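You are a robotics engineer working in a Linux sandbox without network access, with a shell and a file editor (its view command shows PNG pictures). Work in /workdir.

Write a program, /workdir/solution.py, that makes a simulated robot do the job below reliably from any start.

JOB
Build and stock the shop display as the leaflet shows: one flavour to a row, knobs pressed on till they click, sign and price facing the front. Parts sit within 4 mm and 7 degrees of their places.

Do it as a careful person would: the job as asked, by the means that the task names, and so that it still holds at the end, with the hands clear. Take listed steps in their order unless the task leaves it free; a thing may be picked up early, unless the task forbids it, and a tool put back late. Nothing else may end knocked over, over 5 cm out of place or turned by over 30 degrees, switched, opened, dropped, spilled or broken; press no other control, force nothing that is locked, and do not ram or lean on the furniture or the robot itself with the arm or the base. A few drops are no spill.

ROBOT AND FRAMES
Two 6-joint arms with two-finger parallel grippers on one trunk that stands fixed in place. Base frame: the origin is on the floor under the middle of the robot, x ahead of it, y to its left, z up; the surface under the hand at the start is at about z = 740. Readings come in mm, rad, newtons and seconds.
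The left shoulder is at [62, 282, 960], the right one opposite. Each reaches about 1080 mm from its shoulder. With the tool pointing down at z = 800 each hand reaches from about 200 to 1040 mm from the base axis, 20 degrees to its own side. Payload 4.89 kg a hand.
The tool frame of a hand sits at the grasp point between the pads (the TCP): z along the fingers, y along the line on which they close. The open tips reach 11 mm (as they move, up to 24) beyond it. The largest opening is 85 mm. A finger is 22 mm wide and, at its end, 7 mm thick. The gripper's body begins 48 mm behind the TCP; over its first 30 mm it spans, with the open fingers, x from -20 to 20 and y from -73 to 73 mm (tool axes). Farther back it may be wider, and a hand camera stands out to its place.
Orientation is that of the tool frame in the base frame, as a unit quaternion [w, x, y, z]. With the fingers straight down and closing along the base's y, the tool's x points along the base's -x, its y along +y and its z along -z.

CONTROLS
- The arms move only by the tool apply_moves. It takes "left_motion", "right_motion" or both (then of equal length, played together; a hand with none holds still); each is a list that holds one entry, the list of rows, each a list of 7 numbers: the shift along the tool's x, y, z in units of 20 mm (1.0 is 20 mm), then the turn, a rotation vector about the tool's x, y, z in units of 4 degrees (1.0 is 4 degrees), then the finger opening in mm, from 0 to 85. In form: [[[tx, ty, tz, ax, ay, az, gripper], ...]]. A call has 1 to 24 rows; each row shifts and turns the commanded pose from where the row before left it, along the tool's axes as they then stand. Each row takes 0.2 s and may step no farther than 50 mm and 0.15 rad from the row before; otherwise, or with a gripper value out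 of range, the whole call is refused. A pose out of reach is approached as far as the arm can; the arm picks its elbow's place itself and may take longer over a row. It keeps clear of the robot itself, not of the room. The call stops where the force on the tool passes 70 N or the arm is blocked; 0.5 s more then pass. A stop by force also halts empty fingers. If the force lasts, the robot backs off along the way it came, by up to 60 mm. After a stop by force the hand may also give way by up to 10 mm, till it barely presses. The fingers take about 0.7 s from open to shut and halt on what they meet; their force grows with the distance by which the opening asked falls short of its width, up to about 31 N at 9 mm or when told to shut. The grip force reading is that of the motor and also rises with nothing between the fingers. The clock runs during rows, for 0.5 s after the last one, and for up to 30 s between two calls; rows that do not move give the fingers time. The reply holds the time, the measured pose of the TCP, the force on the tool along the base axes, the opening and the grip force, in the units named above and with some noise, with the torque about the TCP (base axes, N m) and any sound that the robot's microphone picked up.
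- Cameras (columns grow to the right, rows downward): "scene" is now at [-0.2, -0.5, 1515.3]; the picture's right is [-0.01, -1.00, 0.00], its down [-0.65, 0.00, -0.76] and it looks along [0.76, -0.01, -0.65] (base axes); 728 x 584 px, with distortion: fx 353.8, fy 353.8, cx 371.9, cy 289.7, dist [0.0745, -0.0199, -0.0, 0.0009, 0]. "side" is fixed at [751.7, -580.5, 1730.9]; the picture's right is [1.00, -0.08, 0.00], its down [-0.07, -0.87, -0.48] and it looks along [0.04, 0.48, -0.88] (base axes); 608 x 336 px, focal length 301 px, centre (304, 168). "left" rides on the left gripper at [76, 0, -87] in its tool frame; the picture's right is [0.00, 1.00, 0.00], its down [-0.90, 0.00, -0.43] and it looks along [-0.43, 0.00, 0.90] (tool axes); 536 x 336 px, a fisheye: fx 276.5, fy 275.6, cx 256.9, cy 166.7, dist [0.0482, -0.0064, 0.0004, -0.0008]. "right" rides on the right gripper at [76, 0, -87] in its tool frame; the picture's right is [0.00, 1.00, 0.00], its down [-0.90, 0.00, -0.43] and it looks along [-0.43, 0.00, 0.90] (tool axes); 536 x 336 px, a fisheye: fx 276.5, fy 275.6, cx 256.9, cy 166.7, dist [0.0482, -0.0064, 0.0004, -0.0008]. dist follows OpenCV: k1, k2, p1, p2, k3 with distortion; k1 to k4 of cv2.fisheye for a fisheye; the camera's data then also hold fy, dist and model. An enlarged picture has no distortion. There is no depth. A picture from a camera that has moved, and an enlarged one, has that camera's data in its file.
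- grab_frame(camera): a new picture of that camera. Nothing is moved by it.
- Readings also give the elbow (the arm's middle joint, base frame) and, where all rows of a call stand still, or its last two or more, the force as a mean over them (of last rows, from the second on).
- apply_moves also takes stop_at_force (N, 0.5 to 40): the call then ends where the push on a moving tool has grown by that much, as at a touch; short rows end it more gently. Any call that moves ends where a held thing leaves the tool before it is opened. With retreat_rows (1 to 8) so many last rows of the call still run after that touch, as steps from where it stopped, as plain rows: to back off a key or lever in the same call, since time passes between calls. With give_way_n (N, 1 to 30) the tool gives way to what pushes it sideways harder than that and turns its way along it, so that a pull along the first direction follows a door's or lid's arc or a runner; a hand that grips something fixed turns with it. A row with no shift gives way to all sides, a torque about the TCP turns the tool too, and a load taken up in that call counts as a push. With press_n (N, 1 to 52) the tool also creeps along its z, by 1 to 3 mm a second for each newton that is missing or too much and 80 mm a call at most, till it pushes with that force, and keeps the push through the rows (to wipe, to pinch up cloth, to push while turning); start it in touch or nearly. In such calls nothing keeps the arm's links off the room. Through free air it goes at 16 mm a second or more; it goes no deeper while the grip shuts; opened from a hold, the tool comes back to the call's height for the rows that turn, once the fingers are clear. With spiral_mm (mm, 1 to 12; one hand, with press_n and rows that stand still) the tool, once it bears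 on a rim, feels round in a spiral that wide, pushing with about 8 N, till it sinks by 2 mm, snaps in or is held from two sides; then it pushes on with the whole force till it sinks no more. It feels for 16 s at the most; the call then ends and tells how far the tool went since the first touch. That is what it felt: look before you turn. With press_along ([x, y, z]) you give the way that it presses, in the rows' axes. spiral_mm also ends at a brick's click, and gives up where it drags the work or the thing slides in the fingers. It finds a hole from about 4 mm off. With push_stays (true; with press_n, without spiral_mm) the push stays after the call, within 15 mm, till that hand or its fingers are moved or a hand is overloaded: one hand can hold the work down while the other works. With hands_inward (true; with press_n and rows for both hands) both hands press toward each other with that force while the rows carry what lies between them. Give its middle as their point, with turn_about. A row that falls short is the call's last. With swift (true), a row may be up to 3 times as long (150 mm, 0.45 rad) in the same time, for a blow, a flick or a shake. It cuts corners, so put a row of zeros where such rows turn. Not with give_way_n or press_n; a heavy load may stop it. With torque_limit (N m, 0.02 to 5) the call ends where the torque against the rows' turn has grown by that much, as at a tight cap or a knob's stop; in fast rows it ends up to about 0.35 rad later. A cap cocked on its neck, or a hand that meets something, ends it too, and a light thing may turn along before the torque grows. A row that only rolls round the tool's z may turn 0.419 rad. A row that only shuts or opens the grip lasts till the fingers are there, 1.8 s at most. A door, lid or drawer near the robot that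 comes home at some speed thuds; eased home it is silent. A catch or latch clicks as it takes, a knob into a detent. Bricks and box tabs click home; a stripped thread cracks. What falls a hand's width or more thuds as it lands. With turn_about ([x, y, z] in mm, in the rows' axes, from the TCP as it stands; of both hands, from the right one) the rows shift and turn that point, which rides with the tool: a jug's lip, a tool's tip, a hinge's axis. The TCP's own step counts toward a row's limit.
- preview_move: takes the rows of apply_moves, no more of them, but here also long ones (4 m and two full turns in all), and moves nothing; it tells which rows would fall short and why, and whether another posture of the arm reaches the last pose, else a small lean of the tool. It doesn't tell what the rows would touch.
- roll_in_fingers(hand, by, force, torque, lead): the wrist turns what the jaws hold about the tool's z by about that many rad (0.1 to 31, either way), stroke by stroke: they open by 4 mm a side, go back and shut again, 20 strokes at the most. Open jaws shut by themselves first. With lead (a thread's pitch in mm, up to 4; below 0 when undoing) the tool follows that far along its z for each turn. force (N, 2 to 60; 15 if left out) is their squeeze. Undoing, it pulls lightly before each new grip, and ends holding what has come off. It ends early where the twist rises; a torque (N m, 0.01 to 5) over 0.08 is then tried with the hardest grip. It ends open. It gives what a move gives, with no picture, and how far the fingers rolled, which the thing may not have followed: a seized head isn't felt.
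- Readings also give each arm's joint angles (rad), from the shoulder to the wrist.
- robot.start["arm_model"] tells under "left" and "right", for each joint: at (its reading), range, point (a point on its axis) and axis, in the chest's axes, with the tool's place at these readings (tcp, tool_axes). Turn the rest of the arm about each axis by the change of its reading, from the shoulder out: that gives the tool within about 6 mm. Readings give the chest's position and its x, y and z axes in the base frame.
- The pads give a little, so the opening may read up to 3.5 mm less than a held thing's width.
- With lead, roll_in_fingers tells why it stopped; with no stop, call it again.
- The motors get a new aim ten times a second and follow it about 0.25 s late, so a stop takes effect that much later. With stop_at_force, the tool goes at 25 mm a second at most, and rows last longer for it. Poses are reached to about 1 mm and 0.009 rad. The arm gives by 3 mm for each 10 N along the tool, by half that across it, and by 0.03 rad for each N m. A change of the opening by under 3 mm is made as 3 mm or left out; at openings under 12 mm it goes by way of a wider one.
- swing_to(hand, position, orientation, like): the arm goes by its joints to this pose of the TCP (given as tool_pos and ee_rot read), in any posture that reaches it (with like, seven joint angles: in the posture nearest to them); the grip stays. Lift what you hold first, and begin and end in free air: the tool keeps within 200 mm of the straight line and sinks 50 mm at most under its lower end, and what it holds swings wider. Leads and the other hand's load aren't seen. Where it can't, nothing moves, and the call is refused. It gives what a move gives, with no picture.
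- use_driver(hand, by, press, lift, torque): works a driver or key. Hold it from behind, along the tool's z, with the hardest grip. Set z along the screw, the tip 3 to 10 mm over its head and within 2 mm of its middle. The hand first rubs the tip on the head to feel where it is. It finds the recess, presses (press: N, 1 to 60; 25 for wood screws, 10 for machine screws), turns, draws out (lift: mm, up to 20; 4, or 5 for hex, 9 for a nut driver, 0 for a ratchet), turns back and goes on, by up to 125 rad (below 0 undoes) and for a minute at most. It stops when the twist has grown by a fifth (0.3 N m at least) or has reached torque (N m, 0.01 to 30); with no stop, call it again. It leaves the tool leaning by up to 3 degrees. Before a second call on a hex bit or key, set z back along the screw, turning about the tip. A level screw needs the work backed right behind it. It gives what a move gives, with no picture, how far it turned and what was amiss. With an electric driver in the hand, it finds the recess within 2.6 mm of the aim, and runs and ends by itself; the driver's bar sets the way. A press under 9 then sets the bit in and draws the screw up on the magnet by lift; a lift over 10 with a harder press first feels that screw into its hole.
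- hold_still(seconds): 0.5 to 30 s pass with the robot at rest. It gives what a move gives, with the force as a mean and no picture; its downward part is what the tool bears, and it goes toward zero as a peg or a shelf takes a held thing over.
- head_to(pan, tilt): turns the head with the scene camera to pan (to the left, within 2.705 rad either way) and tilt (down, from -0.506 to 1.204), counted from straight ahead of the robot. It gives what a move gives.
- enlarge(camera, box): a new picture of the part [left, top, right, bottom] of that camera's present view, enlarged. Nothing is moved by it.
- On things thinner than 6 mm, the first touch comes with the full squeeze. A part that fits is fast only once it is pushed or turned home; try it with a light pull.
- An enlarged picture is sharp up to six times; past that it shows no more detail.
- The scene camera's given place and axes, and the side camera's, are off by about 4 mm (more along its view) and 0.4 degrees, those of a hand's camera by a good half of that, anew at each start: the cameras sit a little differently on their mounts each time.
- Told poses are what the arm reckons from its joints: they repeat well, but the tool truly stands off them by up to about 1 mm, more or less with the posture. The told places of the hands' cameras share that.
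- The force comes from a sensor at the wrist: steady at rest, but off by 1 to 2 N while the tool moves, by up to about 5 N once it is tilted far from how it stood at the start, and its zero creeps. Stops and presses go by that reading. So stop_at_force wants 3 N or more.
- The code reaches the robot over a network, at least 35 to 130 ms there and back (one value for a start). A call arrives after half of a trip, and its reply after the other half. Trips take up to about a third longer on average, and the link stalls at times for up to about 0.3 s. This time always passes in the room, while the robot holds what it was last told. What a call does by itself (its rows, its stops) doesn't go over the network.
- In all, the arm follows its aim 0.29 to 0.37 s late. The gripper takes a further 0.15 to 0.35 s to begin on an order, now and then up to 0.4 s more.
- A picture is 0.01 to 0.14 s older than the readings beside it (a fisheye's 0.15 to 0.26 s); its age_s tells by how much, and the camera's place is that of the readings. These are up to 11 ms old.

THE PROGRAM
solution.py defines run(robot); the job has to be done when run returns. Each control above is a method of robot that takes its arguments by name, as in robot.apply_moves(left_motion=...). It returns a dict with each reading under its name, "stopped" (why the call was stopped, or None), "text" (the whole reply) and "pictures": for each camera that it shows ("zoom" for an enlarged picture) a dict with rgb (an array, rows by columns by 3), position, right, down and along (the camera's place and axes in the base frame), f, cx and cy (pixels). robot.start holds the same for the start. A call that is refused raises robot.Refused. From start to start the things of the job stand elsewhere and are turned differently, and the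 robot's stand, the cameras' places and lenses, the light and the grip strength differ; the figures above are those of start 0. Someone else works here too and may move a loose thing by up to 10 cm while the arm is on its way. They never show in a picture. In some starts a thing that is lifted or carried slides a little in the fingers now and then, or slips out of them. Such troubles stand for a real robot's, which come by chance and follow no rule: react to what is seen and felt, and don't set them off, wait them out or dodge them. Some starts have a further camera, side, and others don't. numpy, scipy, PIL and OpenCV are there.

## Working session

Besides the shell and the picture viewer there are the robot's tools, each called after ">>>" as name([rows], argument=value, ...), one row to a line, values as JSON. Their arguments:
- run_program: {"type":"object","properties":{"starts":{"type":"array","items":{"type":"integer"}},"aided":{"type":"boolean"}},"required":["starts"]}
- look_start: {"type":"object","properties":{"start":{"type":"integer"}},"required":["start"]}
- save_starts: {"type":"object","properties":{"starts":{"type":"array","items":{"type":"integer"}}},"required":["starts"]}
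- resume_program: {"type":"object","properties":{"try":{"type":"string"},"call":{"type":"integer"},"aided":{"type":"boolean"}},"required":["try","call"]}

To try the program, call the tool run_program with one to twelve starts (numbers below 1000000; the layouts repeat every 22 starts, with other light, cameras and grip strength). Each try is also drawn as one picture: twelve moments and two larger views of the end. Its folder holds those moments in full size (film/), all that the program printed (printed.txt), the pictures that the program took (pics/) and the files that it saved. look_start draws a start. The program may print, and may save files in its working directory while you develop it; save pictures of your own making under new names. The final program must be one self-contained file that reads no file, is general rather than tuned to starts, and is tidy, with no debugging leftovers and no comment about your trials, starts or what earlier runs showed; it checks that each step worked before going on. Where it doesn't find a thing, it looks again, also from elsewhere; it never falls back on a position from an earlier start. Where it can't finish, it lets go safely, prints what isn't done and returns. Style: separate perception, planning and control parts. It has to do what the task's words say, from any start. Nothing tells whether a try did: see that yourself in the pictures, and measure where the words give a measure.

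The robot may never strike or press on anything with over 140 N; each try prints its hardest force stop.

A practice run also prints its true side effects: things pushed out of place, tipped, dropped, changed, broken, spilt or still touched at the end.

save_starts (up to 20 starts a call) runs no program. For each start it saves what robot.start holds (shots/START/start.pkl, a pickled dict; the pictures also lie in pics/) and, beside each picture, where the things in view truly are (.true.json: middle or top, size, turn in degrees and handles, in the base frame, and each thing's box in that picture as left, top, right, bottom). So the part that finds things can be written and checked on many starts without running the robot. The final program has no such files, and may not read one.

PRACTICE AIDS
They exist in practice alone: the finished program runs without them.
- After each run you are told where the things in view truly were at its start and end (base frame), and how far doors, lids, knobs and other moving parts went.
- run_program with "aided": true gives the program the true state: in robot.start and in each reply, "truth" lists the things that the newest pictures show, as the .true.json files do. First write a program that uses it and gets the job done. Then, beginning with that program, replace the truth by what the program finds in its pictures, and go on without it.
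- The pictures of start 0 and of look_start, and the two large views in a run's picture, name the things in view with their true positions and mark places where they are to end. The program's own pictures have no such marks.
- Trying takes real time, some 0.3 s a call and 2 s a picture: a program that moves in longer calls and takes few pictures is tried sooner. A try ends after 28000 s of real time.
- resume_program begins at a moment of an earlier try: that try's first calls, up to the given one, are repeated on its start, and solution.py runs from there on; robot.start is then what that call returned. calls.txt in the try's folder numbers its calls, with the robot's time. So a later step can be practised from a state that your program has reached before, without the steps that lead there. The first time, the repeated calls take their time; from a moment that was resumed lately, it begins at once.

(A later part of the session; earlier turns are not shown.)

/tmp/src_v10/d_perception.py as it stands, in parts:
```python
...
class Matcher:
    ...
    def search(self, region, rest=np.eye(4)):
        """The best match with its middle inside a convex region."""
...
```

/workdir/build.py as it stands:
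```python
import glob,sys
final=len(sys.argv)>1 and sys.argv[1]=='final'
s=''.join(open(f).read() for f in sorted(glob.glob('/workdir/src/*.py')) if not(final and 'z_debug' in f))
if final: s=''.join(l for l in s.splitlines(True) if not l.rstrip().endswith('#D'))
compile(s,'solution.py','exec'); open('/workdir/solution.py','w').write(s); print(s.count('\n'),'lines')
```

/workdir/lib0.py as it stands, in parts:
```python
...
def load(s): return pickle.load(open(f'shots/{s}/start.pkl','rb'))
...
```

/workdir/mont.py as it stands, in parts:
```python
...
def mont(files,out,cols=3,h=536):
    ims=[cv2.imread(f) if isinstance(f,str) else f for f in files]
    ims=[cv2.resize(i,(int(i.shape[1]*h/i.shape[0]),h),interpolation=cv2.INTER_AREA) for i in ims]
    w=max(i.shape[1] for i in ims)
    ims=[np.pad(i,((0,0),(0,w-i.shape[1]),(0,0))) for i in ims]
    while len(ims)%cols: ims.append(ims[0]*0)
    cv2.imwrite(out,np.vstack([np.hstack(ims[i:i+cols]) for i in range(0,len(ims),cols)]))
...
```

>>> run_program(starts=[294,295,296,297,298,299,300,301,302,303,304,305])

```text
start 294: the program ran to its end; ended at 1257 s after 625 calls; force stops 0; side effects: none; picture: runs/035_start294/film.png
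truly, at the start (base frame, mm): display base middle [881.0, -46.0, 756.0], turned -91.0 degrees; short post middle [673.0, 18.0, 764.0], turned 33.0 degrees; short post middle [837.0, -250.0, 764.0], turned -155.0 degrees; display shelf middle [670.0, -348.0, 746.0], turned -93.0 degrees; tall post middle [891.0, -501.0, 781.0], turned -13.0 degrees; tall post middle [917.0, -311.0, 781.0], turned 89.0 degrees; display shelf middle [767.0, -366.0, 746.0], turned -94.0 degrees; header sign middle [1029.0, -359.0, 797.0], turned -122.0 degrees; price block middle [717.0, 89.0, 756.0], turned -90.0 degrees; spiral cracker tub middle [1034.0, 332.0, 766.0], turned 10.0 degrees; spiral cracker tub middle [637.0, 319.0, 766.0], turned 97.0 degrees; spiral cracker tub middle [814.0, 216.0, 766.0], turned -97.0 degrees; macaroni tub middle [938.0, 244.0, 766.0], turned -174.0 degrees; macaroni tub middle [822.0, 465.0, 766.0], turned 42.0 degrees; macaroni tub middle [690.0, 199.0, 766.0], turned -134.0 degrees; cheese stick tub middle [902.0, 159.0, 766.0], turned -147.0 degrees
truly, at the end (base frame, mm): display base middle [770.0, -59.0, 756.0], turned -91.0 degrees; short post middle [788.0, 58.0, 784.0], turned 32.0 degrees; short post middle [783.0, -178.0, 784.0], turned -165.0 degrees; display shelf middle [851.0, -61.0, 826.0], turned 89.0 degrees; tall post middle [849.0, -179.0, 801.0], turned 6.0 degrees; tall post middle [854.0, 57.0, 801.0], turned 109.0 degrees; display shelf middle [785.0, -61.0, 792.0], turned 89.0 degrees; header sign middle [851.0, -61.0, 889.0], turned -91.0 degrees; price block middle [674.0, -57.0, 768.0], turned -91.0 degrees; spiral cracker tub middle [721.0, 9.0, 778.0], turned -20.0 degrees; spiral cracker tub middle [719.0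, -58.0, 778.0], turned 127.0 degrees; spiral cracker tub middle [718.0, -126.0, 778.0], turned -95.0 degrees; macaroni tub middle [785.0, -60.0, 816.0], turned 155.0 degrees; macaroni tub middle [786.0, 7.0, 816.0], turned 0.0 degrees; macaroni tub middle [782.0, -129.0, 816.0], turned -146.0 degrees; cheese stick tub middle [849.0, -128.0, 850.0], turned -168.0 degrees
The display is built and stocked.

start 295: the program ran to its end; ended at 1182 s after 644 calls; force stops 0; side effects: none; picture: runs/035_start295/film.png
truly, at the start (base frame, mm): display base middle [846.0, -97.0, 756.0], turned -86.0 degrees; short post middle [1000.0, -545.0, 764.0], turned -119.0 degrees; short post middle [858.0, -378.0, 764.0], turned 107.0 degrees; display shelf middle [672.0, -454.0, 746.0], turned -81.0 degrees; tall post middle [1043.0, -416.0, 781.0], turned -128.0 degrees; tall post middle [853.0, -298.0, 781.0], turned -77.0 degrees; display shelf middle [773.0, -416.0, 746.0], turned -93.0 degrees; header sign middle [929.0, -449.0, 797.0], turned -92.0 degrees; price block middle [663.0, -90.0, 756.0], turned -14.0 degrees; spiral cracker tub middle [1005.0, 164.0, 766.0], turned -178.0 degrees; spiral cracker tub middle [885.0, 208.0, 766.0], turned -139.0 degrees; spiral cracker tub middle [807.0, 121.0, 766.0], turned 20.0 degrees; macaroni tub middle [664.0, 378.0, 766.0], turned 100.0 degrees; macaroni tub middle [681.0, 198.0, 766.0], turned -79.0 degrees; macaroni tub middle [623.0, 102.0, 766.0], turned -113.0 degrees; cheese stick tub middle [797.0, 274.0, 766.0], turned 130.0 degrees
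truly, at the end (base frame, mm): display base middle [756.0, -84.0, 756.0], turned -86.0 degrees; short post middle [778.0, -201.0, 784.0], turned -97.0 degrees; short post middle [764.0, 35.0, 784.0], turned 142.0 degrees; display shelf middle [837.0, -79.0, 826.0], turned 93.0 degrees; tall post middle [843.0, -197.0, 801.0], turned -25.0 degrees; tall post middle [829.0, 39.0, 801.0], turned -52.0 degrees; display shelf middle [771.0, -83.0, 792.0], turned 93.0 degrees; header sign middle [836.0, -79.0, 889.0], turned -87.0 degrees; price block middle [659.0, -89.0, 768.0], turned -86.0 degrees; spiral cracker tub middle [699.0, -19.0, 778.0], turned 155.0 degrees; spiral cracker tub middle [704.0, -87.0, 778.0], turned -156.0 degrees; spiral cracker tub middle [709.0, -154.0, 778.0], turned 41.0 degrees; macaroni tub middle [767.0, -15.0, 816.0], turned 63.0 degrees; macaroni tub middle [770.0, -83.0, 816.0], turned -85.0 degrees; macaroni tub middle [775.0, -152.0, 816.0], turned -110.0 degrees; cheese stick tub middle [837.0, -79.0, 850.0], turned 74.0 degrees
The display is built and stocked.

start 296: the program ran to its end; ended at 1062 s after 537 calls; force stops 0; side effects: none; picture: runs/035_start296/film.png
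truly, at the start (base frame, mm): display base middle [823.0, -124.0, 756.0], turned -89.0 degrees; short post middle [1085.0, -361.0, 764.0], turned -101.0 degrees; short post middle [1066.0, -307.0, 764.0], turned -3.0 degrees; display shelf middle [677.0, -497.0, 746.0], turned -89.0 degrees; tall post middle [855.0, -678.0, 781.0], turned 89.0 degrees; tall post middle [991.0, -214.0, 781.0], turned -154.0 degrees; display shelf middle [868.0, -458.0, 746.0], turned -84.0 degrees; header sign middle [960.0, -437.0, 797.0], turned -90.0 degrees; price block middle [653.0, -43.0, 756.0], turned -156.0 degrees; spiral cracker tub middle [755.0, 384.0, 766.0], turned -32.0 degrees; spiral cracker tub middle [717.0, 261.0, 766.0], turned -99.0 degrees; spiral cracker tub middle [646.0, 155.0, 766.0], turned 117.0 degrees; macaroni tub middle [981.0, 181.0, 766.0], turned 145.0 degrees; macaroni tub middle [630.0, 266.0, 766.0], turned 164.0 degrees; macaroni tub middle [886.0, 182.0, 766.0], turned -124.0 degrees; cheese stick tub middle [910.0, 91.0, 766.0], turned -26.0 degrees
truly, at the end (base frame, mm): display base middle [763.0, -80.0, 756.0], turned -89.0 degrees; short post middle [777.0, 38.0, 784.0], turned 170.0 degrees; short post middle [779.0, -198.0, 784.0], turned -20.0 degrees; display shelf middle [845.0, -79.0, 826.0], turned 91.0 degrees; tall post middle [845.0, -197.0, 801.0], turned 129.0 degrees; tall post middle [843.0, 39.0, 801.0], turned -144.0 degrees; display shelf middle [778.0, -80.0, 792.0], turned 90.0 degrees; header sign middle [844.0, -78.0, 889.0], turned -90.0 degrees; price block middle [666.0, -82.0, 768.0], turned -90.0 degrees; spiral cracker tub middle [712.0, -13.0, 778.0], turned -73.0 degrees; spiral cracker tub middle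 [713.0, -81.0, 778.0], turned -128.0 degrees; spiral cracker tub middle [713.0, -149.0, 778.0], turned 88.0 degrees; macaroni tub middle [777.0, -81.0, 816.0], turned -174.0 degrees; macaroni tub middle [777.0, -12.0, 816.0], turned 153.0 degrees; macaroni tub middle [778.0, -148.0, 816.0], turned -135.0 degrees; cheese stick tub middle [845.0, -146.0, 850.0], turned 25.0 degrees
The display is built and stocked.

start 297: the program ran to its end; ended at 965 s after 510 calls; force stops 0; side effects: none; picture: runs/035_start297/film.png
truly, at the start (base frame, mm): display base middle [879.0, -45.0, 756.0], turned -88.0 degrees; short post middle [884.0, -257.0, 764.0], turned 164.0 degrees; short post middle [836.0, -269.0, 764.0], turned -101.0 degrees; display shelf middle [666.0, -459.0, 746.0], turned -94.0 degrees; tall post middle [889.0, -394.0, 781.0], turned -74.0 degrees; tall post middle [862.0, -340.0, 781.0], turned -64.0 degrees; display shelf middle [770.0, -374.0, 746.0], turned -91.0 degrees; header sign middle [969.0, -334.0, 797.0], turned -102.0 degrees; price block middle [694.0, 35.0, 756.0], turned -31.0 degrees; spiral cracker tub middle [879.0, 470.0, 766.0], turned -65.0 degrees; spiral cracker tub middle [646.0, 434.0, 766.0], turned -9.0 degrees; spiral cracker tub middle [981.0, 206.0, 766.0], turned 90.0 degrees; macaroni tub middle [911.0, 143.0, 766.0], turned 89.0 degrees; macaroni tub middle [848.0, 241.0, 766.0], turned 71.0 degrees; macaroni tub middle [752.0, 426.0, 766.0], turned -23.0 degrees; cheese stick tub middle [1020.0, 332.0, 766.0], turned 141.0 degrees
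truly, at the end (base frame, mm): display base middle [739.0, -34.0, 756.0], turned -89.0 degrees; short post middle [757.0, -151.0, 784.0], turned 178.0 degrees; short post middle [751.0, 85.0, 784.0], turned -73.0 degrees; display shelf middle [820.0, -32.0, 826.0], turned 91.0 degrees; tall post middle [823.0, -150.0, 801.0], turned -52.0 degrees; tall post middle [817.0, 86.0, 801.0], turned -22.0 degrees; display shelf middle [754.0, -34.0, 792.0], turned 91.0 degrees; header sign middle [820.0, -31.0, 889.0], turned -89.0 degrees; price block middle [641.0, -35.0, 768.0], turned -89.0 degrees; spiral cracker tub middle [686.0, 33.0, 778.0], turned -105.0 degrees; spiral cracker tub middle [687.0, -36.0, 778.0], turned 12.0 degrees; spiral cracker tub middle [689.0, -102.0, 778.0], turned 91.0 degrees; macaroni tub middle [755.0, -102.0, 816.0], turned 90.0 degrees; macaroni tub middle [755.0, -34.0, 816.0], turned 102.0 degrees; macaroni tub middle [753.0, 34.0, 816.0], turned -61.0 degrees; cheese stick tub middle [818.0, 36.0, 850.0], turned 92.0 degrees
The display is built and stocked.

start 298: the program ran to its end; ended at 2042 s after 1028 calls; force stops 0; side effects: none; picture: runs/035_start298/film.png
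truly, at the start (base frame, mm): display base middle [839.0, -1.0, 756.0], turned -88.0 degrees; short post middle [1083.0, -229.0, 764.0], turned -124.0 degrees; short post middle [884.0, -444.0, 764.0], turned -84.0 degrees; display shelf middle [646.0, -346.0, 746.0], turned -89.0 degrees; tall post middle [894.0, -375.0, 781.0], turned -132.0 degrees; tall post middle [933.0, -560.0, 781.0], turned -36.0 degrees; display shelf middle [805.0, -407.0, 746.0], turned -93.0 degrees; header sign middle [946.0, -359.0, 797.0], turned -91.0 degrees; price block middle [662.0, -49.0, 756.0], turned 132.0 degrees; spiral cracker tub middle [733.0, 308.0, 766.0], turned -151.0 degrees; spiral cracker tub middle [879.0, 282.0, 766.0], turned 97.0 degrees; spiral cracker tub middle [646.0, 304.0, 766.0], turned 158.0 degrees; macaroni tub middle [985.0, 314.0, 766.0], turned -41.0 degrees; macaroni tub middle [949.0, 190.0, 766.0], turned -89.0 degrees; macaroni tub middle [711.0, 451.0, 766.0], turned -61.0 degrees; cheese stick tub middle [803.0, 198.0, 766.0], turned -93.0 degrees
truly, at the end (base frame, mm): display base middle [741.0, -34.0, 756.0], turned -89.0 degrees; short post middle [758.0, -152.0, 784.0], turned -152.0 degrees; short post middle [754.0, 84.0, 784.0], turned -45.0 degrees; display shelf middle [822.0, -33.0, 826.0], turned 91.0 degrees; tall post middle [820.0, 86.0, 801.0], turned -93.0 degrees; tall post middle [824.0, -151.0, 801.0], turned 24.0 degrees; display shelf middle [755.0, -34.0, 792.0], turned 91.0 degrees; header sign middle [821.0, -33.0, 889.0], turned -89.0 degrees; price block middle [643.0, -36.0, 768.0], turned -89.0 degrees; spiral cracker tub middle [689.0, -35.0, 778.0], turned -120.0 degrees; spiral cracker tub middle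 [688.0, 34.0, 778.0], turned 69.0 degrees; spiral cracker tub middle [690.0, -103.0, 778.0], turned 148.0 degrees; macaroni tub middle [754.0, -35.0, 816.0], turned -11.0 degrees; macaroni tub middle [755.0, -102.0, 816.0], turned -99.0 degrees; macaroni tub middle [754.0, 34.0, 816.0], turned -100.0 degrees; cheese stick tub middle [823.0, -102.0, 850.0], turned -117.0 degrees
Not done: middle yellow tub not in its place, left yellow tub not in its place (last trouble: no way to get at the yellow tub)

start 299: the program ran to its end; ended at 986 s after 530 calls; force stops 0; side effects: none; picture: runs/035_start299/film.png
truly, at the start (base frame, mm): display base middle [838.0, -14.0, 756.0], turned -92.0 degrees; short post middle [865.0, -218.0, 764.0], turned 170.0 degrees; short post middle [851.0, -521.0, 764.0], turned 160.0 degrees; display shelf middle [693.0, -310.0, 746.0], turned -89.0 degrees; tall post middle [998.0, -90.0, 781.0], turned 9.0 degrees; tall post middle [1042.0, -305.0, 781.0], turned 145.0 degrees; display shelf middle [776.0, -333.0, 746.0], turned -90.0 degrees; header sign middle [932.0, -303.0, 797.0], turned -93.0 degrees; price block middle [771.0, 212.0, 756.0], turned 166.0 degrees; spiral cracker tub middle [871.0, 309.0, 766.0], turned -130.0 degrees; spiral cracker tub middle [722.0, 324.0, 766.0], turned 133.0 degrees; spiral cracker tub middle [970.0, 188.0, 766.0], turned -27.0 degrees; macaroni tub middle [958.0, 349.0, 766.0], turned -84.0 degrees; macaroni tub middle [702.0, 503.0, 766.0], turned -89.0 degrees; macaroni tub middle [732.0, 408.0, 766.0], turned 92.0 degrees; cheese stick tub middle [791.0, 477.0, 766.0], turned 91.0 degrees
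truly, at the end (base frame, mm): display base middle [740.0, -14.0, 756.0], turned -92.0 degrees; short post middle [759.0, 103.0, 784.0], turned -159.0 degrees; short post middle [751.0, -132.0, 784.0], turned -173.0 degrees; display shelf middle [754.0, -15.0, 792.0], turned 88.0 degrees; tall post middle [825.0, 101.0, 801.0], turned 16.0 degrees; tall post middle [816.0, -135.0, 801.0], turned -108.0 degrees; display shelf middle [821.0, -17.0, 826.0], turned 88.0 degrees; header sign middle [821.0, -17.0, 889.0], turned -92.0 degrees; price block middle [642.0, -10.0, 768.0], turned -92.0 degrees; spiral cracker tub middle [691.0, 56.0, 778.0], turned -166.0 degrees; spiral cracker tub middle [688.0, -12.0, 778.0], turned 161.0 degrees; spiral cracker tub middle [685.0, -80.0, 778.0], turned -29.0 degrees; macaroni tub middle [752.0, -82.0, 816.0], turned -104.0 degrees; macaroni tub middle [756.0, 53.0, 816.0], turned -150.0 degrees; macaroni tub middle [754.0, -13.0, 816.0], turned 24.0 degrees; cheese stick tub middle [823.0, 51.0, 850.0], turned 28.0 degrees
The display is built and stocked.

start 300: the program ran to its end; ended at 1109 s after 591 calls; force stops 0; side effects: none; picture: runs/035_start300/film.png
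truly, at the start (base frame, mm): display base middle [849.0, -69.0, 756.0], turned -90.0 degrees; short post middle [866.0, -269.0, 764.0], turned 120.0 degrees; short post middle [1007.0, -493.0, 764.0], turned -37.0 degrees; display shelf middle [662.0, -385.0, 746.0], turned -82.0 degrees; tall post middle [1020.0, -362.0, 781.0], turned 136.0 degrees; tall post middle [1038.0, -302.0, 781.0], turned -109.0 degrees; display shelf middle [767.0, -390.0, 746.0], turned -95.0 degrees; header sign middle [956.0, -361.0, 797.0], turned -91.0 degrees; price block middle [665.0, 12.0, 756.0], turned 135.0 degrees; spiral cracker tub middle [871.0, 235.0, 766.0], turned 172.0 degrees; spiral cracker tub middle [778.0, 321.0, 766.0], turned 81.0 degrees; spiral cracker tub middle [748.0, 178.0, 766.0], turned 152.0 degrees; macaroni tub middle [774.0, 425.0, 766.0], turned 172.0 degrees; macaroni tub middle [646.0, 334.0, 766.0], turned 122.0 degrees; macaroni tub middle [973.0, 125.0, 766.0], turned -88.0 degrees; cheese stick tub middle [891.0, 129.0, 766.0], turned 139.0 degrees
truly, at the end (base frame, mm): display base middle [761.0, -70.0, 756.0], turned -91.0 degrees; short post middle [779.0, 48.0, 784.0], turned 160.0 degrees; short post middle [774.0, -188.0, 784.0], turned -18.0 degrees; display shelf middle [843.0, -71.0, 826.0], turned 89.0 degrees; tall post middle [844.0, 46.0, 801.0], turned -144.0 degrees; tall post middle [840.0, -189.0, 801.0], turned -110.0 degrees; display shelf middle [776.0, -70.0, 792.0], turned 89.0 degrees; header sign middle [842.0, -71.0, 889.0], turned -91.0 degrees; price block middle [664.0, -69.0, 768.0], turned -91.0 degrees; spiral cracker tub middle [709.0, -69.0, 778.0], turned 140.0 degrees; spiral cracker tub middle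 [711.0, -1.0, 778.0], turned 50.0 degrees; spiral cracker tub middle [709.0, -137.0, 778.0], turned 151.0 degrees; macaroni tub middle [778.0, -2.0, 816.0], turned 131.0 degrees; macaroni tub middle [776.0, -70.0, 816.0], turned 151.0 degrees; macaroni tub middle [774.0, -138.0, 816.0], turned -88.0 degrees; cheese stick tub middle [841.0, -138.0, 850.0], turned 148.0 degrees
The display is built and stocked.

start 301: the program ran to its end; ended at 1052 s after 567 calls; force stops 0; side effects: none; picture: runs/035_start301/film.png
truly, at the start (base frame, mm): display base middle [871.0, -4.0, 756.0], turned -88.0 degrees; short post middle [982.0, -334.0, 764.0], turned -172.0 degrees; short post middle [989.0, -269.0, 764.0], turned 158.0 degrees; display shelf middle [678.0, -344.0, 746.0], turned -93.0 degrees; tall post middle [850.0, -195.0, 781.0], turned -174.0 degrees; tall post middle [860.0, -481.0, 781.0], turned -53.0 degrees; display shelf middle [782.0, -299.0, 746.0], turned -90.0 degrees; header sign middle [937.0, -325.0, 797.0], turned -90.0 degrees; price block middle [692.0, 28.0, 756.0], turned 157.0 degrees; spiral cracker tub middle [867.0, 530.0, 766.0], turned 166.0 degrees; spiral cracker tub middle [655.0, 109.0, 766.0], turned 105.0 degrees; spiral cracker tub middle [952.0, 271.0, 766.0], turned 59.0 degrees; macaroni tub middle [952.0, 443.0, 766.0], turned -40.0 degrees; macaroni tub middle [770.0, 247.0, 766.0], turned -163.0 degrees; macaroni tub middle [755.0, 483.0, 766.0], turned 145.0 degrees; cheese stick tub middle [857.0, 421.0, 766.0], turned 77.0 degrees
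truly, at the end (base frame, mm): display base middle [731.0, -4.0, 756.0], turned -90.0 degrees; short post middle [747.0, -121.0, 784.0], turned -163.0 degrees; short post middle [746.0, 115.0, 784.0], turned -147.0 degrees; display shelf middle [813.0, -3.0, 826.0], turned 90.0 degrees; tall post middle [812.0, 114.0, 801.0], turned -153.0 degrees; tall post middle [813.0, -121.0, 801.0], turned -33.0 degrees; display shelf middle [747.0, -3.0, 792.0], turned 90.0 degrees; header sign middle [813.0, -4.0, 889.0], turned -90.0 degrees; price block middle [635.0, -4.0, 768.0], turned -91.0 degrees; spiral cracker tub middle [680.0, 64.0, 778.0], turned 116.0 degrees; spiral cracker tub middle [680.0, -72.0, 778.0], turned 115.0 degrees; spiral cracker tub middle [680.0, -4.0, 778.0], turned 90.0 degrees; macaroni tub middle [747.0, 64.0, 816.0], turned -80.0 degrees; macaroni tub middle [748.0, -71.0, 816.0], turned -174.0 degrees; macaroni tub middle [747.0, -4.0, 816.0], turned 157.0 degrees; cheese stick tub middle [813.0, -3.0, 850.0], turned 18.0 degrees
The display is built and stocked.

start 302: the program ran to its end; ended at 1132 s after 594 calls; force stops 0; side effects: none; picture: runs/035_start302/film.png
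truly, at the start (base frame, mm): display base middle [861.0, -40.0, 756.0], turned -91.0 degrees; short post middle [709.0, -154.0, 764.0], turned 163.0 degrees; short post middle [1054.0, -281.0, 764.0], turned 50.0 degrees; display shelf middle [683.0, -343.0, 746.0], turned -91.0 degrees; tall post middle [887.0, -390.0, 781.0], turned -47.0 degrees; tall post middle [879.0, -462.0, 781.0], turned 106.0 degrees; display shelf middle [790.0, -397.0, 746.0], turned -101.0 degrees; header sign middle [954.0, -330.0, 797.0], turned -99.0 degrees; price block middle [627.0, 58.0, 756.0], turned -113.0 degrees; spiral cracker tub middle [808.0, 266.0, 766.0], turned -16.0 degrees; spiral cracker tub middle [1038.0, 376.0, 766.0], turned 165.0 degrees; spiral cracker tub middle [954.0, 240.0, 766.0], turned 35.0 degrees; macaroni tub middle [905.0, 366.0, 766.0], turned 112.0 degrees; macaroni tub middle [718.0, 258.0, 766.0], turned -83.0 degrees; macaroni tub middle [730.0, 151.0, 766.0], turned 64.0 degrees; cheese stick tub middle [830.0, 152.0, 766.0], turned 48.0 degrees
truly, at the end (base frame, mm): display base middle [774.0, -54.0, 756.0], turned -90.0 degrees; short post middle [789.0, 63.0, 784.0], turned 172.0 degrees; short post middle [788.0, -172.0, 784.0], turned 72.0 degrees; display shelf middle [789.0, -55.0, 792.0], turned 89.0 degrees; tall post middle [855.0, 64.0, 801.0], turned -18.0 degrees; tall post middle [854.0, -173.0, 801.0], turned 136.0 degrees; display shelf middle [855.0, -54.0, 826.0], turned -90.0 degrees; header sign middle [855.0, -55.0, 889.0], turned -90.0 degrees; price block middle [677.0, -54.0, 768.0], turned -90.0 degrees; spiral cracker tub middle [722.0, -122.0, 778.0], turned -25.0 degrees; spiral cracker tub middle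 [722.0, 15.0, 778.0], turned 135.0 degrees; spiral cracker tub middle [722.0, -54.0, 778.0], turned 65.0 degrees; macaroni tub middle [790.0, 14.0, 816.0], turned 70.0 degrees; macaroni tub middle [789.0, -55.0, 816.0], turned -113.0 degrees; macaroni tub middle [788.0, -122.0, 816.0], turned 63.0 degrees; cheese stick tub middle [854.0, -122.0, 850.0], turned 38.0 degrees
The display is built and stocked.

start 303: the program ran to its end; ended at 1053 s after 565 calls; force stops 0; side effects: none; picture: runs/035_start303/film.png
truly, at the start (base frame, mm): display base middle [827.0, 0.0, 756.0], turned -94.0 degrees; short post middle [603.0, -280.0, 764.0], turned -115.0 degrees; short post middle [903.0, -527.0, 764.0], turned -21.0 degrees; display shelf middle [671.0, -293.0, 746.0], turned -91.0 degrees; tall post middle [1080.0, -223.0, 781.0], turned -13.0 degrees; tall post middle [814.0, -228.0, 781.0], turned 30.0 degrees; display shelf middle [797.0, -414.0, 746.0], turned 78.0 degrees; header sign middle [943.0, -294.0, 797.0], turned -94.0 degrees; price block middle [649.0, 47.0, 756.0], turned -153.0 degrees; spiral cracker tub middle [814.0, 337.0, 766.0], turned -118.0 degrees; spiral cracker tub middle [926.0, 522.0, 766.0], turned -40.0 degrees; spiral cracker tub middle [683.0, 252.0, 766.0], turned -27.0 degrees; macaroni tub middle [671.0, 493.0, 766.0], turned -109.0 degrees; macaroni tub middle [778.0, 213.0, 766.0], turned -101.0 degrees; macaroni tub middle [635.0, 162.0, 766.0], turned 3.0 degrees; cheese stick tub middle [1063.0, 320.0, 766.0], turned 23.0 degrees
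truly, at the end (base frame, mm): display base middle [740.0, 3.0, 756.0], turned -93.0 degrees; short post middle [761.0, 120.0, 784.0], turned -97.0 degrees; short post middle [749.0, -116.0, 784.0], turned 15.0 degrees; display shelf middle [755.0, 1.0, 792.0], turned -93.0 degrees; tall post middle [814.0, -119.0, 801.0], turned 83.0 degrees; tall post middle [826.0, 116.0, 801.0], turned 57.0 degrees; display shelf middle [820.0, -1.0, 826.0], turned 87.0 degrees; header sign middle [821.0, -1.0, 889.0], turned -93.0 degrees; price block middle [642.0, 7.0, 768.0], turned -93.0 degrees; spiral cracker tub middle [689.0, 5.0, 778.0], turned -162.0 degrees; spiral cracker tub middle [691.0, 74.0, 778.0], turned -94.0 degrees; spiral cracker tub middle [685.0, -63.0, 778.0], turned -39.0 degrees; macaroni tub middle [758.0, 70.0, 816.0], turned -165.0 degrees; macaroni tub middle [750.0, -66.0, 816.0], turned -104.0 degrees; macaroni tub middle [755.0, 2.0, 816.0], turned 39.0 degrees; cheese stick tub middle [823.0, 68.0, 850.0], turned -39.0 degrees
The display is built and stocked.

start 304: the program ran to its end; ended at 1040 s after 574 calls; force stops 0; side effects: none; picture: runs/035_start304/film.png
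truly, at the start (base frame, mm): display base middle [870.0, -118.0, 756.0], turned -90.0 degrees; short post middle [1006.0, -389.0, 764.0], turned 140.0 degrees; short post middle [887.0, -414.0, 764.0], turned -29.0 degrees; display shelf middle [667.0, -448.0, 746.0], turned -83.0 degrees; tall post middle [720.0, -187.0, 781.0], turned -15.0 degrees; tall post middle [854.0, -297.0, 781.0], turned 1.0 degrees; display shelf middle [761.0, -450.0, 746.0], turned -89.0 degrees; header sign middle [950.0, -405.0, 797.0], turned -90.0 degrees; price block middle [756.0, 80.0, 756.0], turned -23.0 degrees; spiral cracker tub middle [1035.0, 193.0, 766.0], turned -178.0 degrees; spiral cracker tub middle [698.0, 390.0, 766.0], turned 16.0 degrees; spiral cracker tub middle [703.0, 188.0, 766.0], turned 168.0 degrees; macaroni tub middle [912.0, 356.0, 766.0], turned 45.0 degrees; macaroni tub middle [839.0, 192.0, 766.0], turned -25.0 degrees; macaroni tub middle [781.0, 278.0, 766.0], turned 13.0 degrees; cheese stick tub middle [948.0, 82.0, 766.0], turned -98.0 degrees
truly, at the end (base frame, mm): display base middle [744.0, -102.0, 756.0], turned -90.0 degrees; short post middle [758.0, -220.0, 784.0], turned 164.0 degrees; short post middle [759.0, 15.0, 784.0], turned 31.0 degrees; display shelf middle [825.0, -103.0, 826.0], turned 90.0 degrees; tall post middle [824.0, -221.0, 801.0], turned -15.0 degrees; tall post middle [825.0, 15.0, 801.0], turned 40.0 degrees; display shelf middle [758.0, -103.0, 792.0], turned 89.0 degrees; header sign middle [825.0, -103.0, 889.0], turned -91.0 degrees; price block middle [647.0, -102.0, 768.0], turned -90.0 degrees; spiral cracker tub middle [692.0, -101.0, 778.0], turned 161.0 degrees; spiral cracker tub middle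 [692.0, -34.0, 778.0], turned 37.0 degrees; spiral cracker tub middle [691.0, -170.0, 778.0], turned 167.0 degrees; macaroni tub middle [758.0, -34.0, 816.0], turned 14.0 degrees; macaroni tub middle [757.0, -170.0, 816.0], turned -35.0 degrees; macaroni tub middle [758.0, -103.0, 816.0], turned 42.0 degrees; cheese stick tub middle [825.0, -170.0, 850.0], turned -118.0 degrees
The display is built and stocked.

start 305: the program ran to its end; ended at 1294 s after 657 calls; force stops 0; side effects: none; picture: runs/035_start305/film.png
truly, at the start (base frame, mm): display base middle [842.0, -148.0, 756.0], turned -84.0 degrees; short post middle [1021.0, -493.0, 764.0], turned -157.0 degrees; short post middle [891.0, -588.0, 764.0], turned 92.0 degrees; display shelf middle [675.0, -471.0, 746.0], turned -101.0 degrees; tall post middle [894.0, -389.0, 781.0], turned -14.0 degrees; tall post middle [1083.0, -510.0, 781.0], turned -103.0 degrees; display shelf middle [792.0, -572.0, 746.0], turned 91.0 degrees; header sign middle [952.0, -443.0, 797.0], turned -90.0 degrees; price block middle [810.0, 200.0, 756.0], turned 63.0 degrees; spiral cracker tub middle [895.0, 163.0, 766.0], turned 127.0 degrees; spiral cracker tub middle [750.0, 90.0, 766.0], turned -71.0 degrees; spiral cracker tub middle [657.0, -87.0, 766.0], turned 114.0 degrees; macaroni tub middle [718.0, 312.0, 766.0], turned -64.0 degrees; macaroni tub middle [700.0, 225.0, 766.0], turned 6.0 degrees; macaroni tub middle [863.0, 375.0, 766.0], turned 163.0 degrees; cheese stick tub middle [983.0, 89.0, 766.0], turned 120.0 degrees
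truly, at the end (base frame, mm): display base middle [752.0, -90.0, 756.0], turned -84.0 degrees; short post middle [778.0, -206.0, 784.0], turned -174.0 degrees; short post middle [756.0, 29.0, 784.0], turned 160.0 degrees; display shelf middle [766.0, -89.0, 792.0], turned 95.0 degrees; tall post middle [821.0, 35.0, 801.0], turned 22.0 degrees; tall post middle [844.0, -200.0, 802.0], turned 13.0 degrees; display shelf middle [833.0, -83.0, 826.0], turned -85.0 degrees; header sign middle [832.0, -82.0, 889.0], turned -85.0 degrees; price block middle [655.0, -100.0, 768.0], turned -84.0 degrees; spiral cracker tub middle [694.0, -28.0, 778.0], turned 113.0 degrees; spiral cracker tub middle [701.0, -95.0, 778.0], turned -125.0 degrees; spiral cracker tub middle [707.0, -163.0, 778.0], turned 159.0 degrees; macaroni tub middle [766.0, -89.0, 816.0], turned -89.0 degrees; macaroni tub middle [772.0, -157.0, 816.0], turned -21.0 degrees; macaroni tub middle [760.0, -22.0, 816.0], turned 128.0 degrees; cheese stick tub middle [826.0, -14.0, 850.0], turned 169.0 degrees
The display is built and stocked.
```

```bash
cd /workdir; ls runs/035_start298 runs/035_start298/film; ls runs/035_start298/pics | wc -l; ls runs/035_start298/pics | tail -8; head -5 runs/035_start298/calls.txt; grep -n "" runs/035_start298/calls.txt | awk 'NR%40==0' | cut -c1-140
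```

```text
runs/035_start298:
calls.txt
film
film.png
pics
printed.txt
solution.py

runs/035_start298/film:
00_0s.png
01_56s.png
02_110s.png
03_177s.png
04_285s.png
05_446s.png
06_741s.png
07_914s.png
08_1124s.png
09_1393s.png
10_1723s.png
11_2042s.png
654
989_zoom.json
989_zoom.png
991_zoom.json
991_zoom.png
993_zoom.json
993_zoom.png
998_zoom.json
998_zoom.png
1 3.3 s apply_moves
2 7.2 s apply_moves
3 7.3 s enlarge
4 7.4 s enlarge
5 7.5 s enlarge
40:40 97.4 s enlarge
80:80 169.4 s apply_moves
120:120 240.6 s apply_moves
160:160 319.4 s apply_moves
200:200 392.2 s apply_moves
240:240 487.2 s apply_moves
280:280 594.8 s apply_moves
320:320 684.8 s apply_moves
360:360 747.4 s enlarge
400:400 810.6 s apply_moves
440:440 898.3 s apply_moves
480:480 978.5 s apply_moves
520:520 1047.3 s enlarge
560:560 1119.6 s apply_moves
600:600 1189.3 s apply_moves
640:640 1261.2 s enlarge
680:680 1322.4 s enlarge
720:720 1416.5 s enlarge
760:760 1505.0 s enlarge
800:800 1599.3 s enlarge
840:840 1690.0 s enlarge
880:880 1779.9 s apply_moves
920:920 1851.6 s apply_moves
960:960 1919.5 s apply_moves
1000:1000 1994.5 s apply_moves
```

View /workdir/runs/035_start298/film.png

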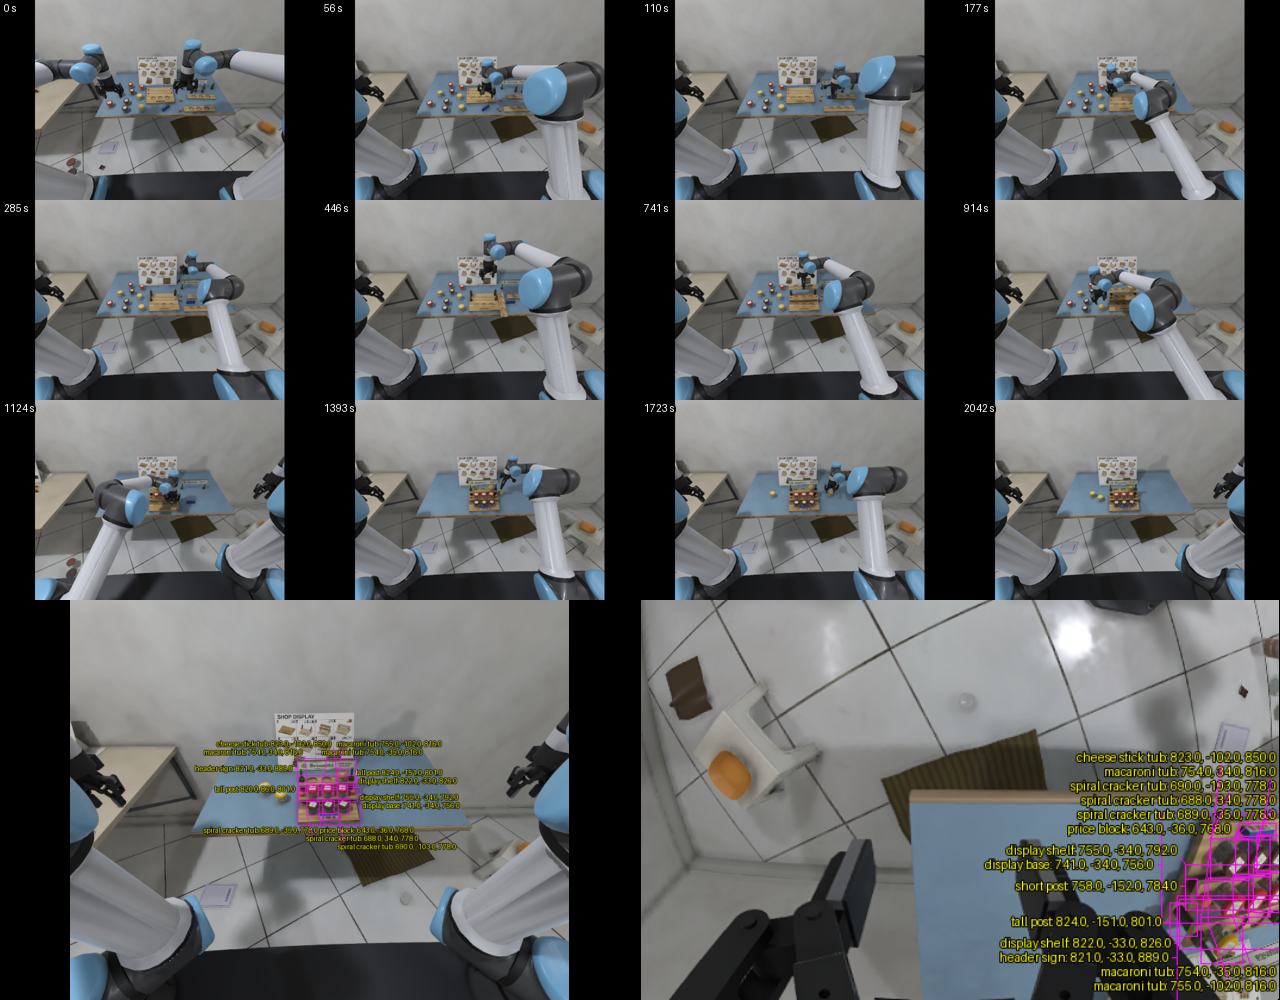

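```bash
cd /workdir && python3 build.py && cat mont.py | head -20; python3 mont.py 3 420 runs/035_start298/film/09_1393s.png runs/035_start298/film/10_1723s.png runs/035_start298/film/11_2042s.png; ls runs/035_start298/pics/*.png | sed 's/.*\///' | sort -n | tr '\n' ' ' | tail -c 1800
```

```text
2853 lines
import sys,cv2,numpy as np
def mont(files,out,cols=3,h=536):
    ims=[cv2.imread(f) if isinstance(f,str) else f for f in files]
    ims=[cv2.resize(i,(int(i.shape[1]*h/i.shape[0]),h),interpolation=cv2.INTER_AREA) for i in ims]
    w=max(i.shape[1] for i in ims)
    ims=[np.pad(i,((0,0),(0,w-i.shape[1]),(0,0))) for i in ims]
    while len(ims)%cols: ims.append(ims[0]*0)
    cv2.imwrite(out,np.vstack([np.hstack(ims[i:i+cols]) for i in range(0,len(ims),cols)]))
if __name__=='__main__': mont(sys.argv[3:],'/workdir/pics/m.png',int(sys.argv[1]),int(sys.argv[2]))
.png 688_zoom.png 689_zoom.png 693_zoom.png 694_zoom.png 699_zoom.png 700_zoom.png 704_zoom.png 710_zoom.png 711_zoom.png 713_zoom.png 714_zoom.png 717_zoom.png 718_zoom.png 723_zoom.png 724_zoom.png 730_zoom.png 731_zoom.png 736_zoom.png 737_zoom.png 740_zoom.png 743_zoom.png 745_zoom.png 747_zoom.png 749_zoom.png 753_zoom.png 755_zoom.png 757_zoom.png 758_zoom.png 759_zoom.png 760_zoom.png 762_zoom.png 765_zoom.png 768_zoom.png 770_zoom.png 775_zoom.png 781_zoom.png 782_zoom.png 786_zoom.png 788_zoom.png 790_zoom.png 793_zoom.png 799_zoom.png 805_zoom.png 806_zoom.png 810_zoom.png 812_zoom.png 814_zoom.png 816_zoom.png 818_zoom.png 820_zoom.png 822_zoom.png 824_zoom.png 826_zoom.png 828_zoom.png 829_zoom.png 830_zoom.png 831_zoom.png 834_zoom.png 837_zoom.png 841_zoom.png 844_zoom.png 850_zoom.png 856_zoom.png 857_zoom.png 861_zoom.png 863_zoom.png 865_zoom.png 868_zoom.png 873_zoom.png 879_zoom.png 880_zoom.png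 885_zoom.png 887_zoom.png 889_zoom.png 891_zoom.png 893_zoom.png 895_zoom.png 897_zoom.png 898_zoom.png 901_zoom.png 903_zoom.png 904_zoom.png 907_zoom.png 909_zoom.png 912_zoom.png 915_zoom.png 923_zoom.png 929_zoom.png 933_zoom.png 936_zoom.png 941_zoom.png 947_zoom.png 949_zoom.png 951_zoom.png 956_zoom.png 962_zoom.png 964_zoom.png 967_zoom.png 972_zoom.png 978_zoom.png 979_zoom.png 982_zoom.png 984_zoom.png 985_zoom.png 987_zoom.png 989_zoom.png 991_zoom.png 993_zoom.png 998_zoom.png 1004_zoom.png 1006_zoom.png 1008_zoom.png 1013_zoom.png 1019_zoom.png 1022_zoom.png 1025_zoom.png 1031_zoom.png 1037_zoom.png 1039_zoom.png 1041_zoom.png 1046_zoom.png 1052_zoom.png 1053_zoom.png 1056_zoom.png 1058_zoom.png 1059_zoom.png 1061_zoom.png 1063_zoom.png 1065_zoom.png 1068_zoom.png 1073_zoom.png 1079_zoom.png 1082_zoom.png 1084_zoom.png 1089_zoom.png 1095_zoom.png 
```

>>> run_program(starts=[298])

```text
start 298: the program ran to its end; ended at 1026 s after 537 calls; force stops 0; side effects: none; picture: runs/036_start298/film.png
truly, at the start (base frame, mm): display base middle [839.0, -1.0, 756.0], turned -88.0 degrees; short post middle [1083.0, -229.0, 764.0], turned -124.0 degrees; short post middle [884.0, -444.0, 764.0], turned -84.0 degrees; display shelf middle [646.0, -346.0, 746.0], turned -89.0 degrees; tall post middle [894.0, -375.0, 781.0], turned -132.0 degrees; tall post middle [933.0, -560.0, 781.0], turned -36.0 degrees; display shelf middle [805.0, -407.0, 746.0], turned -93.0 degrees; header sign middle [946.0, -359.0, 797.0], turned -91.0 degrees; price block middle [662.0, -49.0, 756.0], turned 132.0 degrees; spiral cracker tub middle [733.0, 308.0, 766.0], turned -151.0 degrees; spiral cracker tub middle [879.0, 282.0, 766.0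], turned 97.0 degrees; spiral cracker tub middle [646.0, 304.0, 766.0], turned 158.0 degrees; macaroni tub middle [985.0, 314.0, 766.0], turned -41.0 degrees; macaroni tub middle [949.0, 190.0, 766.0], turned -89.0 degrees; macaroni tub middle [711.0, 451.0, 766.0], turned -61.0 degrees; cheese stick tub middle [803.0, 198.0, 766.0], turned -93.0 degrees
truly, at the end (base frame, mm): display base middle [740.0, -31.0, 756.0], turned -89.0 degrees; short post middle [758.0, -148.0, 784.0], turned -164.0 degrees; short post middle [753.0, 87.0, 784.0], turned -37.0 degrees; display shelf middle [755.0, -31.0, 792.0], turned 91.0 degrees; tall post middle [819.0, 88.0, 801.0], turned -92.0 degrees; tall post middle [823.0, -147.0, 801.0], turned 26.0 degrees; display shelf middle [821.0, -29.0, 826.0], turned 91.0 degrees; header sign middle [821.0, -29.0, 889.0], turned -89.0 degrees; price block middle [643.0, -33.0, 768.0], turned -89.0 degrees; spiral cracker tub middle [689.0, -32.0, 778.0], turned -157.0 degrees; spiral cracker tub middle [688.0, 36.0, 778.0], turned 68.0 degrees; spiral cracker tub middle [689.0, -100.0, 778.0], turned 149.0 degrees; macaroni tub middle [754.0, -32.0, 816.0], turned -11.0 degrees; macaroni tub middle [756.0, -98.0, 816.0], turned -99.0 degrees; macaroni tub middle [753.0, 37.0, 816.0], turned -100.0 degrees; cheese stick tub middle [821.0, -96.0, 850.0], turned -112.0 degrees
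The display is built and stocked.
```

```bash
cd /workdir && cat runs/035_start298/pics/710_zoom.json | head -30 | tr -d '\n' | cut -c1-600; echo; python3 - <<'EOF'
import glob,re,json
calls=[l.split() for l in open('runs/035_start298/calls.txt')]
en=[(int(c[0]),float(c[1])) for c in calls if c[3]=='enlarge']
fs=sorted((int(re.search(r'(\d+)_zoom',f).group(1)),f) for f in glob.glob('runs/035_start298/pics/*_zoom.png'))
print(len(en),len(fs))
out=[]
for (c,t),(n,f) in zip(en,fs):
    if 1200<t<1760:
        j=json.load(open(f.replace('.png','.json')))
        out.append('%d@%d[%d,%d,%d]'%(n,t,*j['position']))
print(' '.join(out))
EOF
```

```text
{"position": [-3.2, -2.4, 1509.4], "right": [-0.0289, -0.9996, 0.0], "down": [-0.6957, 0.0201, -0.718], "along": [0.7177, -0.0207, -0.696], "f": 1372.8, "cx": -163.8, "cy": 351.8, "age_s": 0.046}

323 323
664@1205[725,-256,945] 667@1210[726,-256,882] 673@1223[642,-69,956] 678@1230[644,-67,906] 686@1241[642,-67,958] 688@1246[-3,-2,1509] 689@1246[942,-448,955] 693@1250[-3,-2,1509] 694@1251[944,-448,923] 699@1261[823,-120,1049] 700@1261[-3,-2,1509] 704@1273[809,-490,955] 710@1282[-3,-2,1509] 711@1283[810,-481,992] 713@1285[-3,-2,1509] 714@1285[803,-477,966] 717@1289[-3,-2,1509] 718@1289[804,-476,932] 723@1299[822,-110,1058] 724@1299[-3,-2,1509] 730@1306[822,-108,1039] 731@1307[-3,-2,1509] 736@1315[823,-110,1059] 737@1315[-3,-2,1509] 740@1322[-3,-2,1509] 743@1329[651,6,1125] 745@1334[731,-133,1125] 747@1343[622,-8,1018] 749@1348[683,-109,1017] 753@1362[796,110,1086] 755@1367[745,6,1086] 757@1373[-3,-2,1509] 758@1373[-3,-2,1509] 759@1374[-3,-2,1509] 760@1375[-3,-2,1509] 762@1380[822,-177,974] 765@1387[843,-295,1017] 768@1392[837,-306,911] 770@1396[836,-305,848] 775@1405[845,-361,938] 781@1416[844,-361,939] 782@1416[-3,-2,1509] 786@1425[791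,-254,985] 788@1430[808,-362,984] 790@1437[722,-299,851] 793@1442[722,-298,790] 799@1454[846,-318,947] 805@1465[847,-318,948] 806@1465[-3,-2,1509] 810@1471[791,-255,986] 812@1476[808,-363,986] 814@1481[-3,-2,1509] 816@1486[653,7,1126] 818@1491[731,-133,1125] 820@1500[623,-7,1017] 822@1505[685,-108,1017] 824@1512[748,-5,1087] 826@1517[802,-111,1086] 828@1523[-3,-2,1509] 829@1524[-3,-2,1509] 830@1524[-3,-2,1509] 831@1525[-3,-2,1509] 834@1532[901,161,956] 837@1540[839,53,996] 841@1553[892,196,857] 844@1558[894,195,794] 850@1572[831,310,948] 856@1583[830,312,947] 857@1583[-3,-2,1509] 861@1594[816,312,985] 863@1599[793,204,985] 865@1604[759,169,852] 868@1609[758,172,789] 873@1619[847,283,947] 879@1630[847,286,946] 880@1630[-3,-2,1509] 885@1640[810,330,986] 887@1645[791,222,986] 889@1651[-3,-2,1509] 891@1656[652,8,1124] 893@1661[731,-132,1124] 895@1669[623,-7,1016] 897@1674[684,-109,1016] 898@1677[-3,-2,1509] 901@1684[792,-255,986] 903@1689[808,-364,986] 904@1690[-3,-2,1509] 907@1699[811,329,989] 909@1704[791,222,989] 912@1716[763,-304,942] 915@1721[761,-304,880] 923@1734[624,135,943] 929@1745[620,133,944] 933@1759[610,182,942]
```

```bash
cd /workdir && cat > exp/zm.py <<'EOF'
import sys,cv2,numpy as np
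from mont import mont
d=sys.argv[1]; ims=[]
for n in sys.argv[4:]:
    im=cv2.imread(f'runs/{d}/pics/{int(n):03d}_zoom.png'); cv2.putText(im,n,(5,25),0,0.9,(0,0,255),2); ims.append(im)
mont(ims,'/workdir/pics/m.png',int(sys.argv[2]),int(sys.argv[3]))
EOF
python3 -m exp.zm 035_start298 4 330 700 724 731 737 740 743 745 747 749 753 755 762
```

```text
(no output)
```

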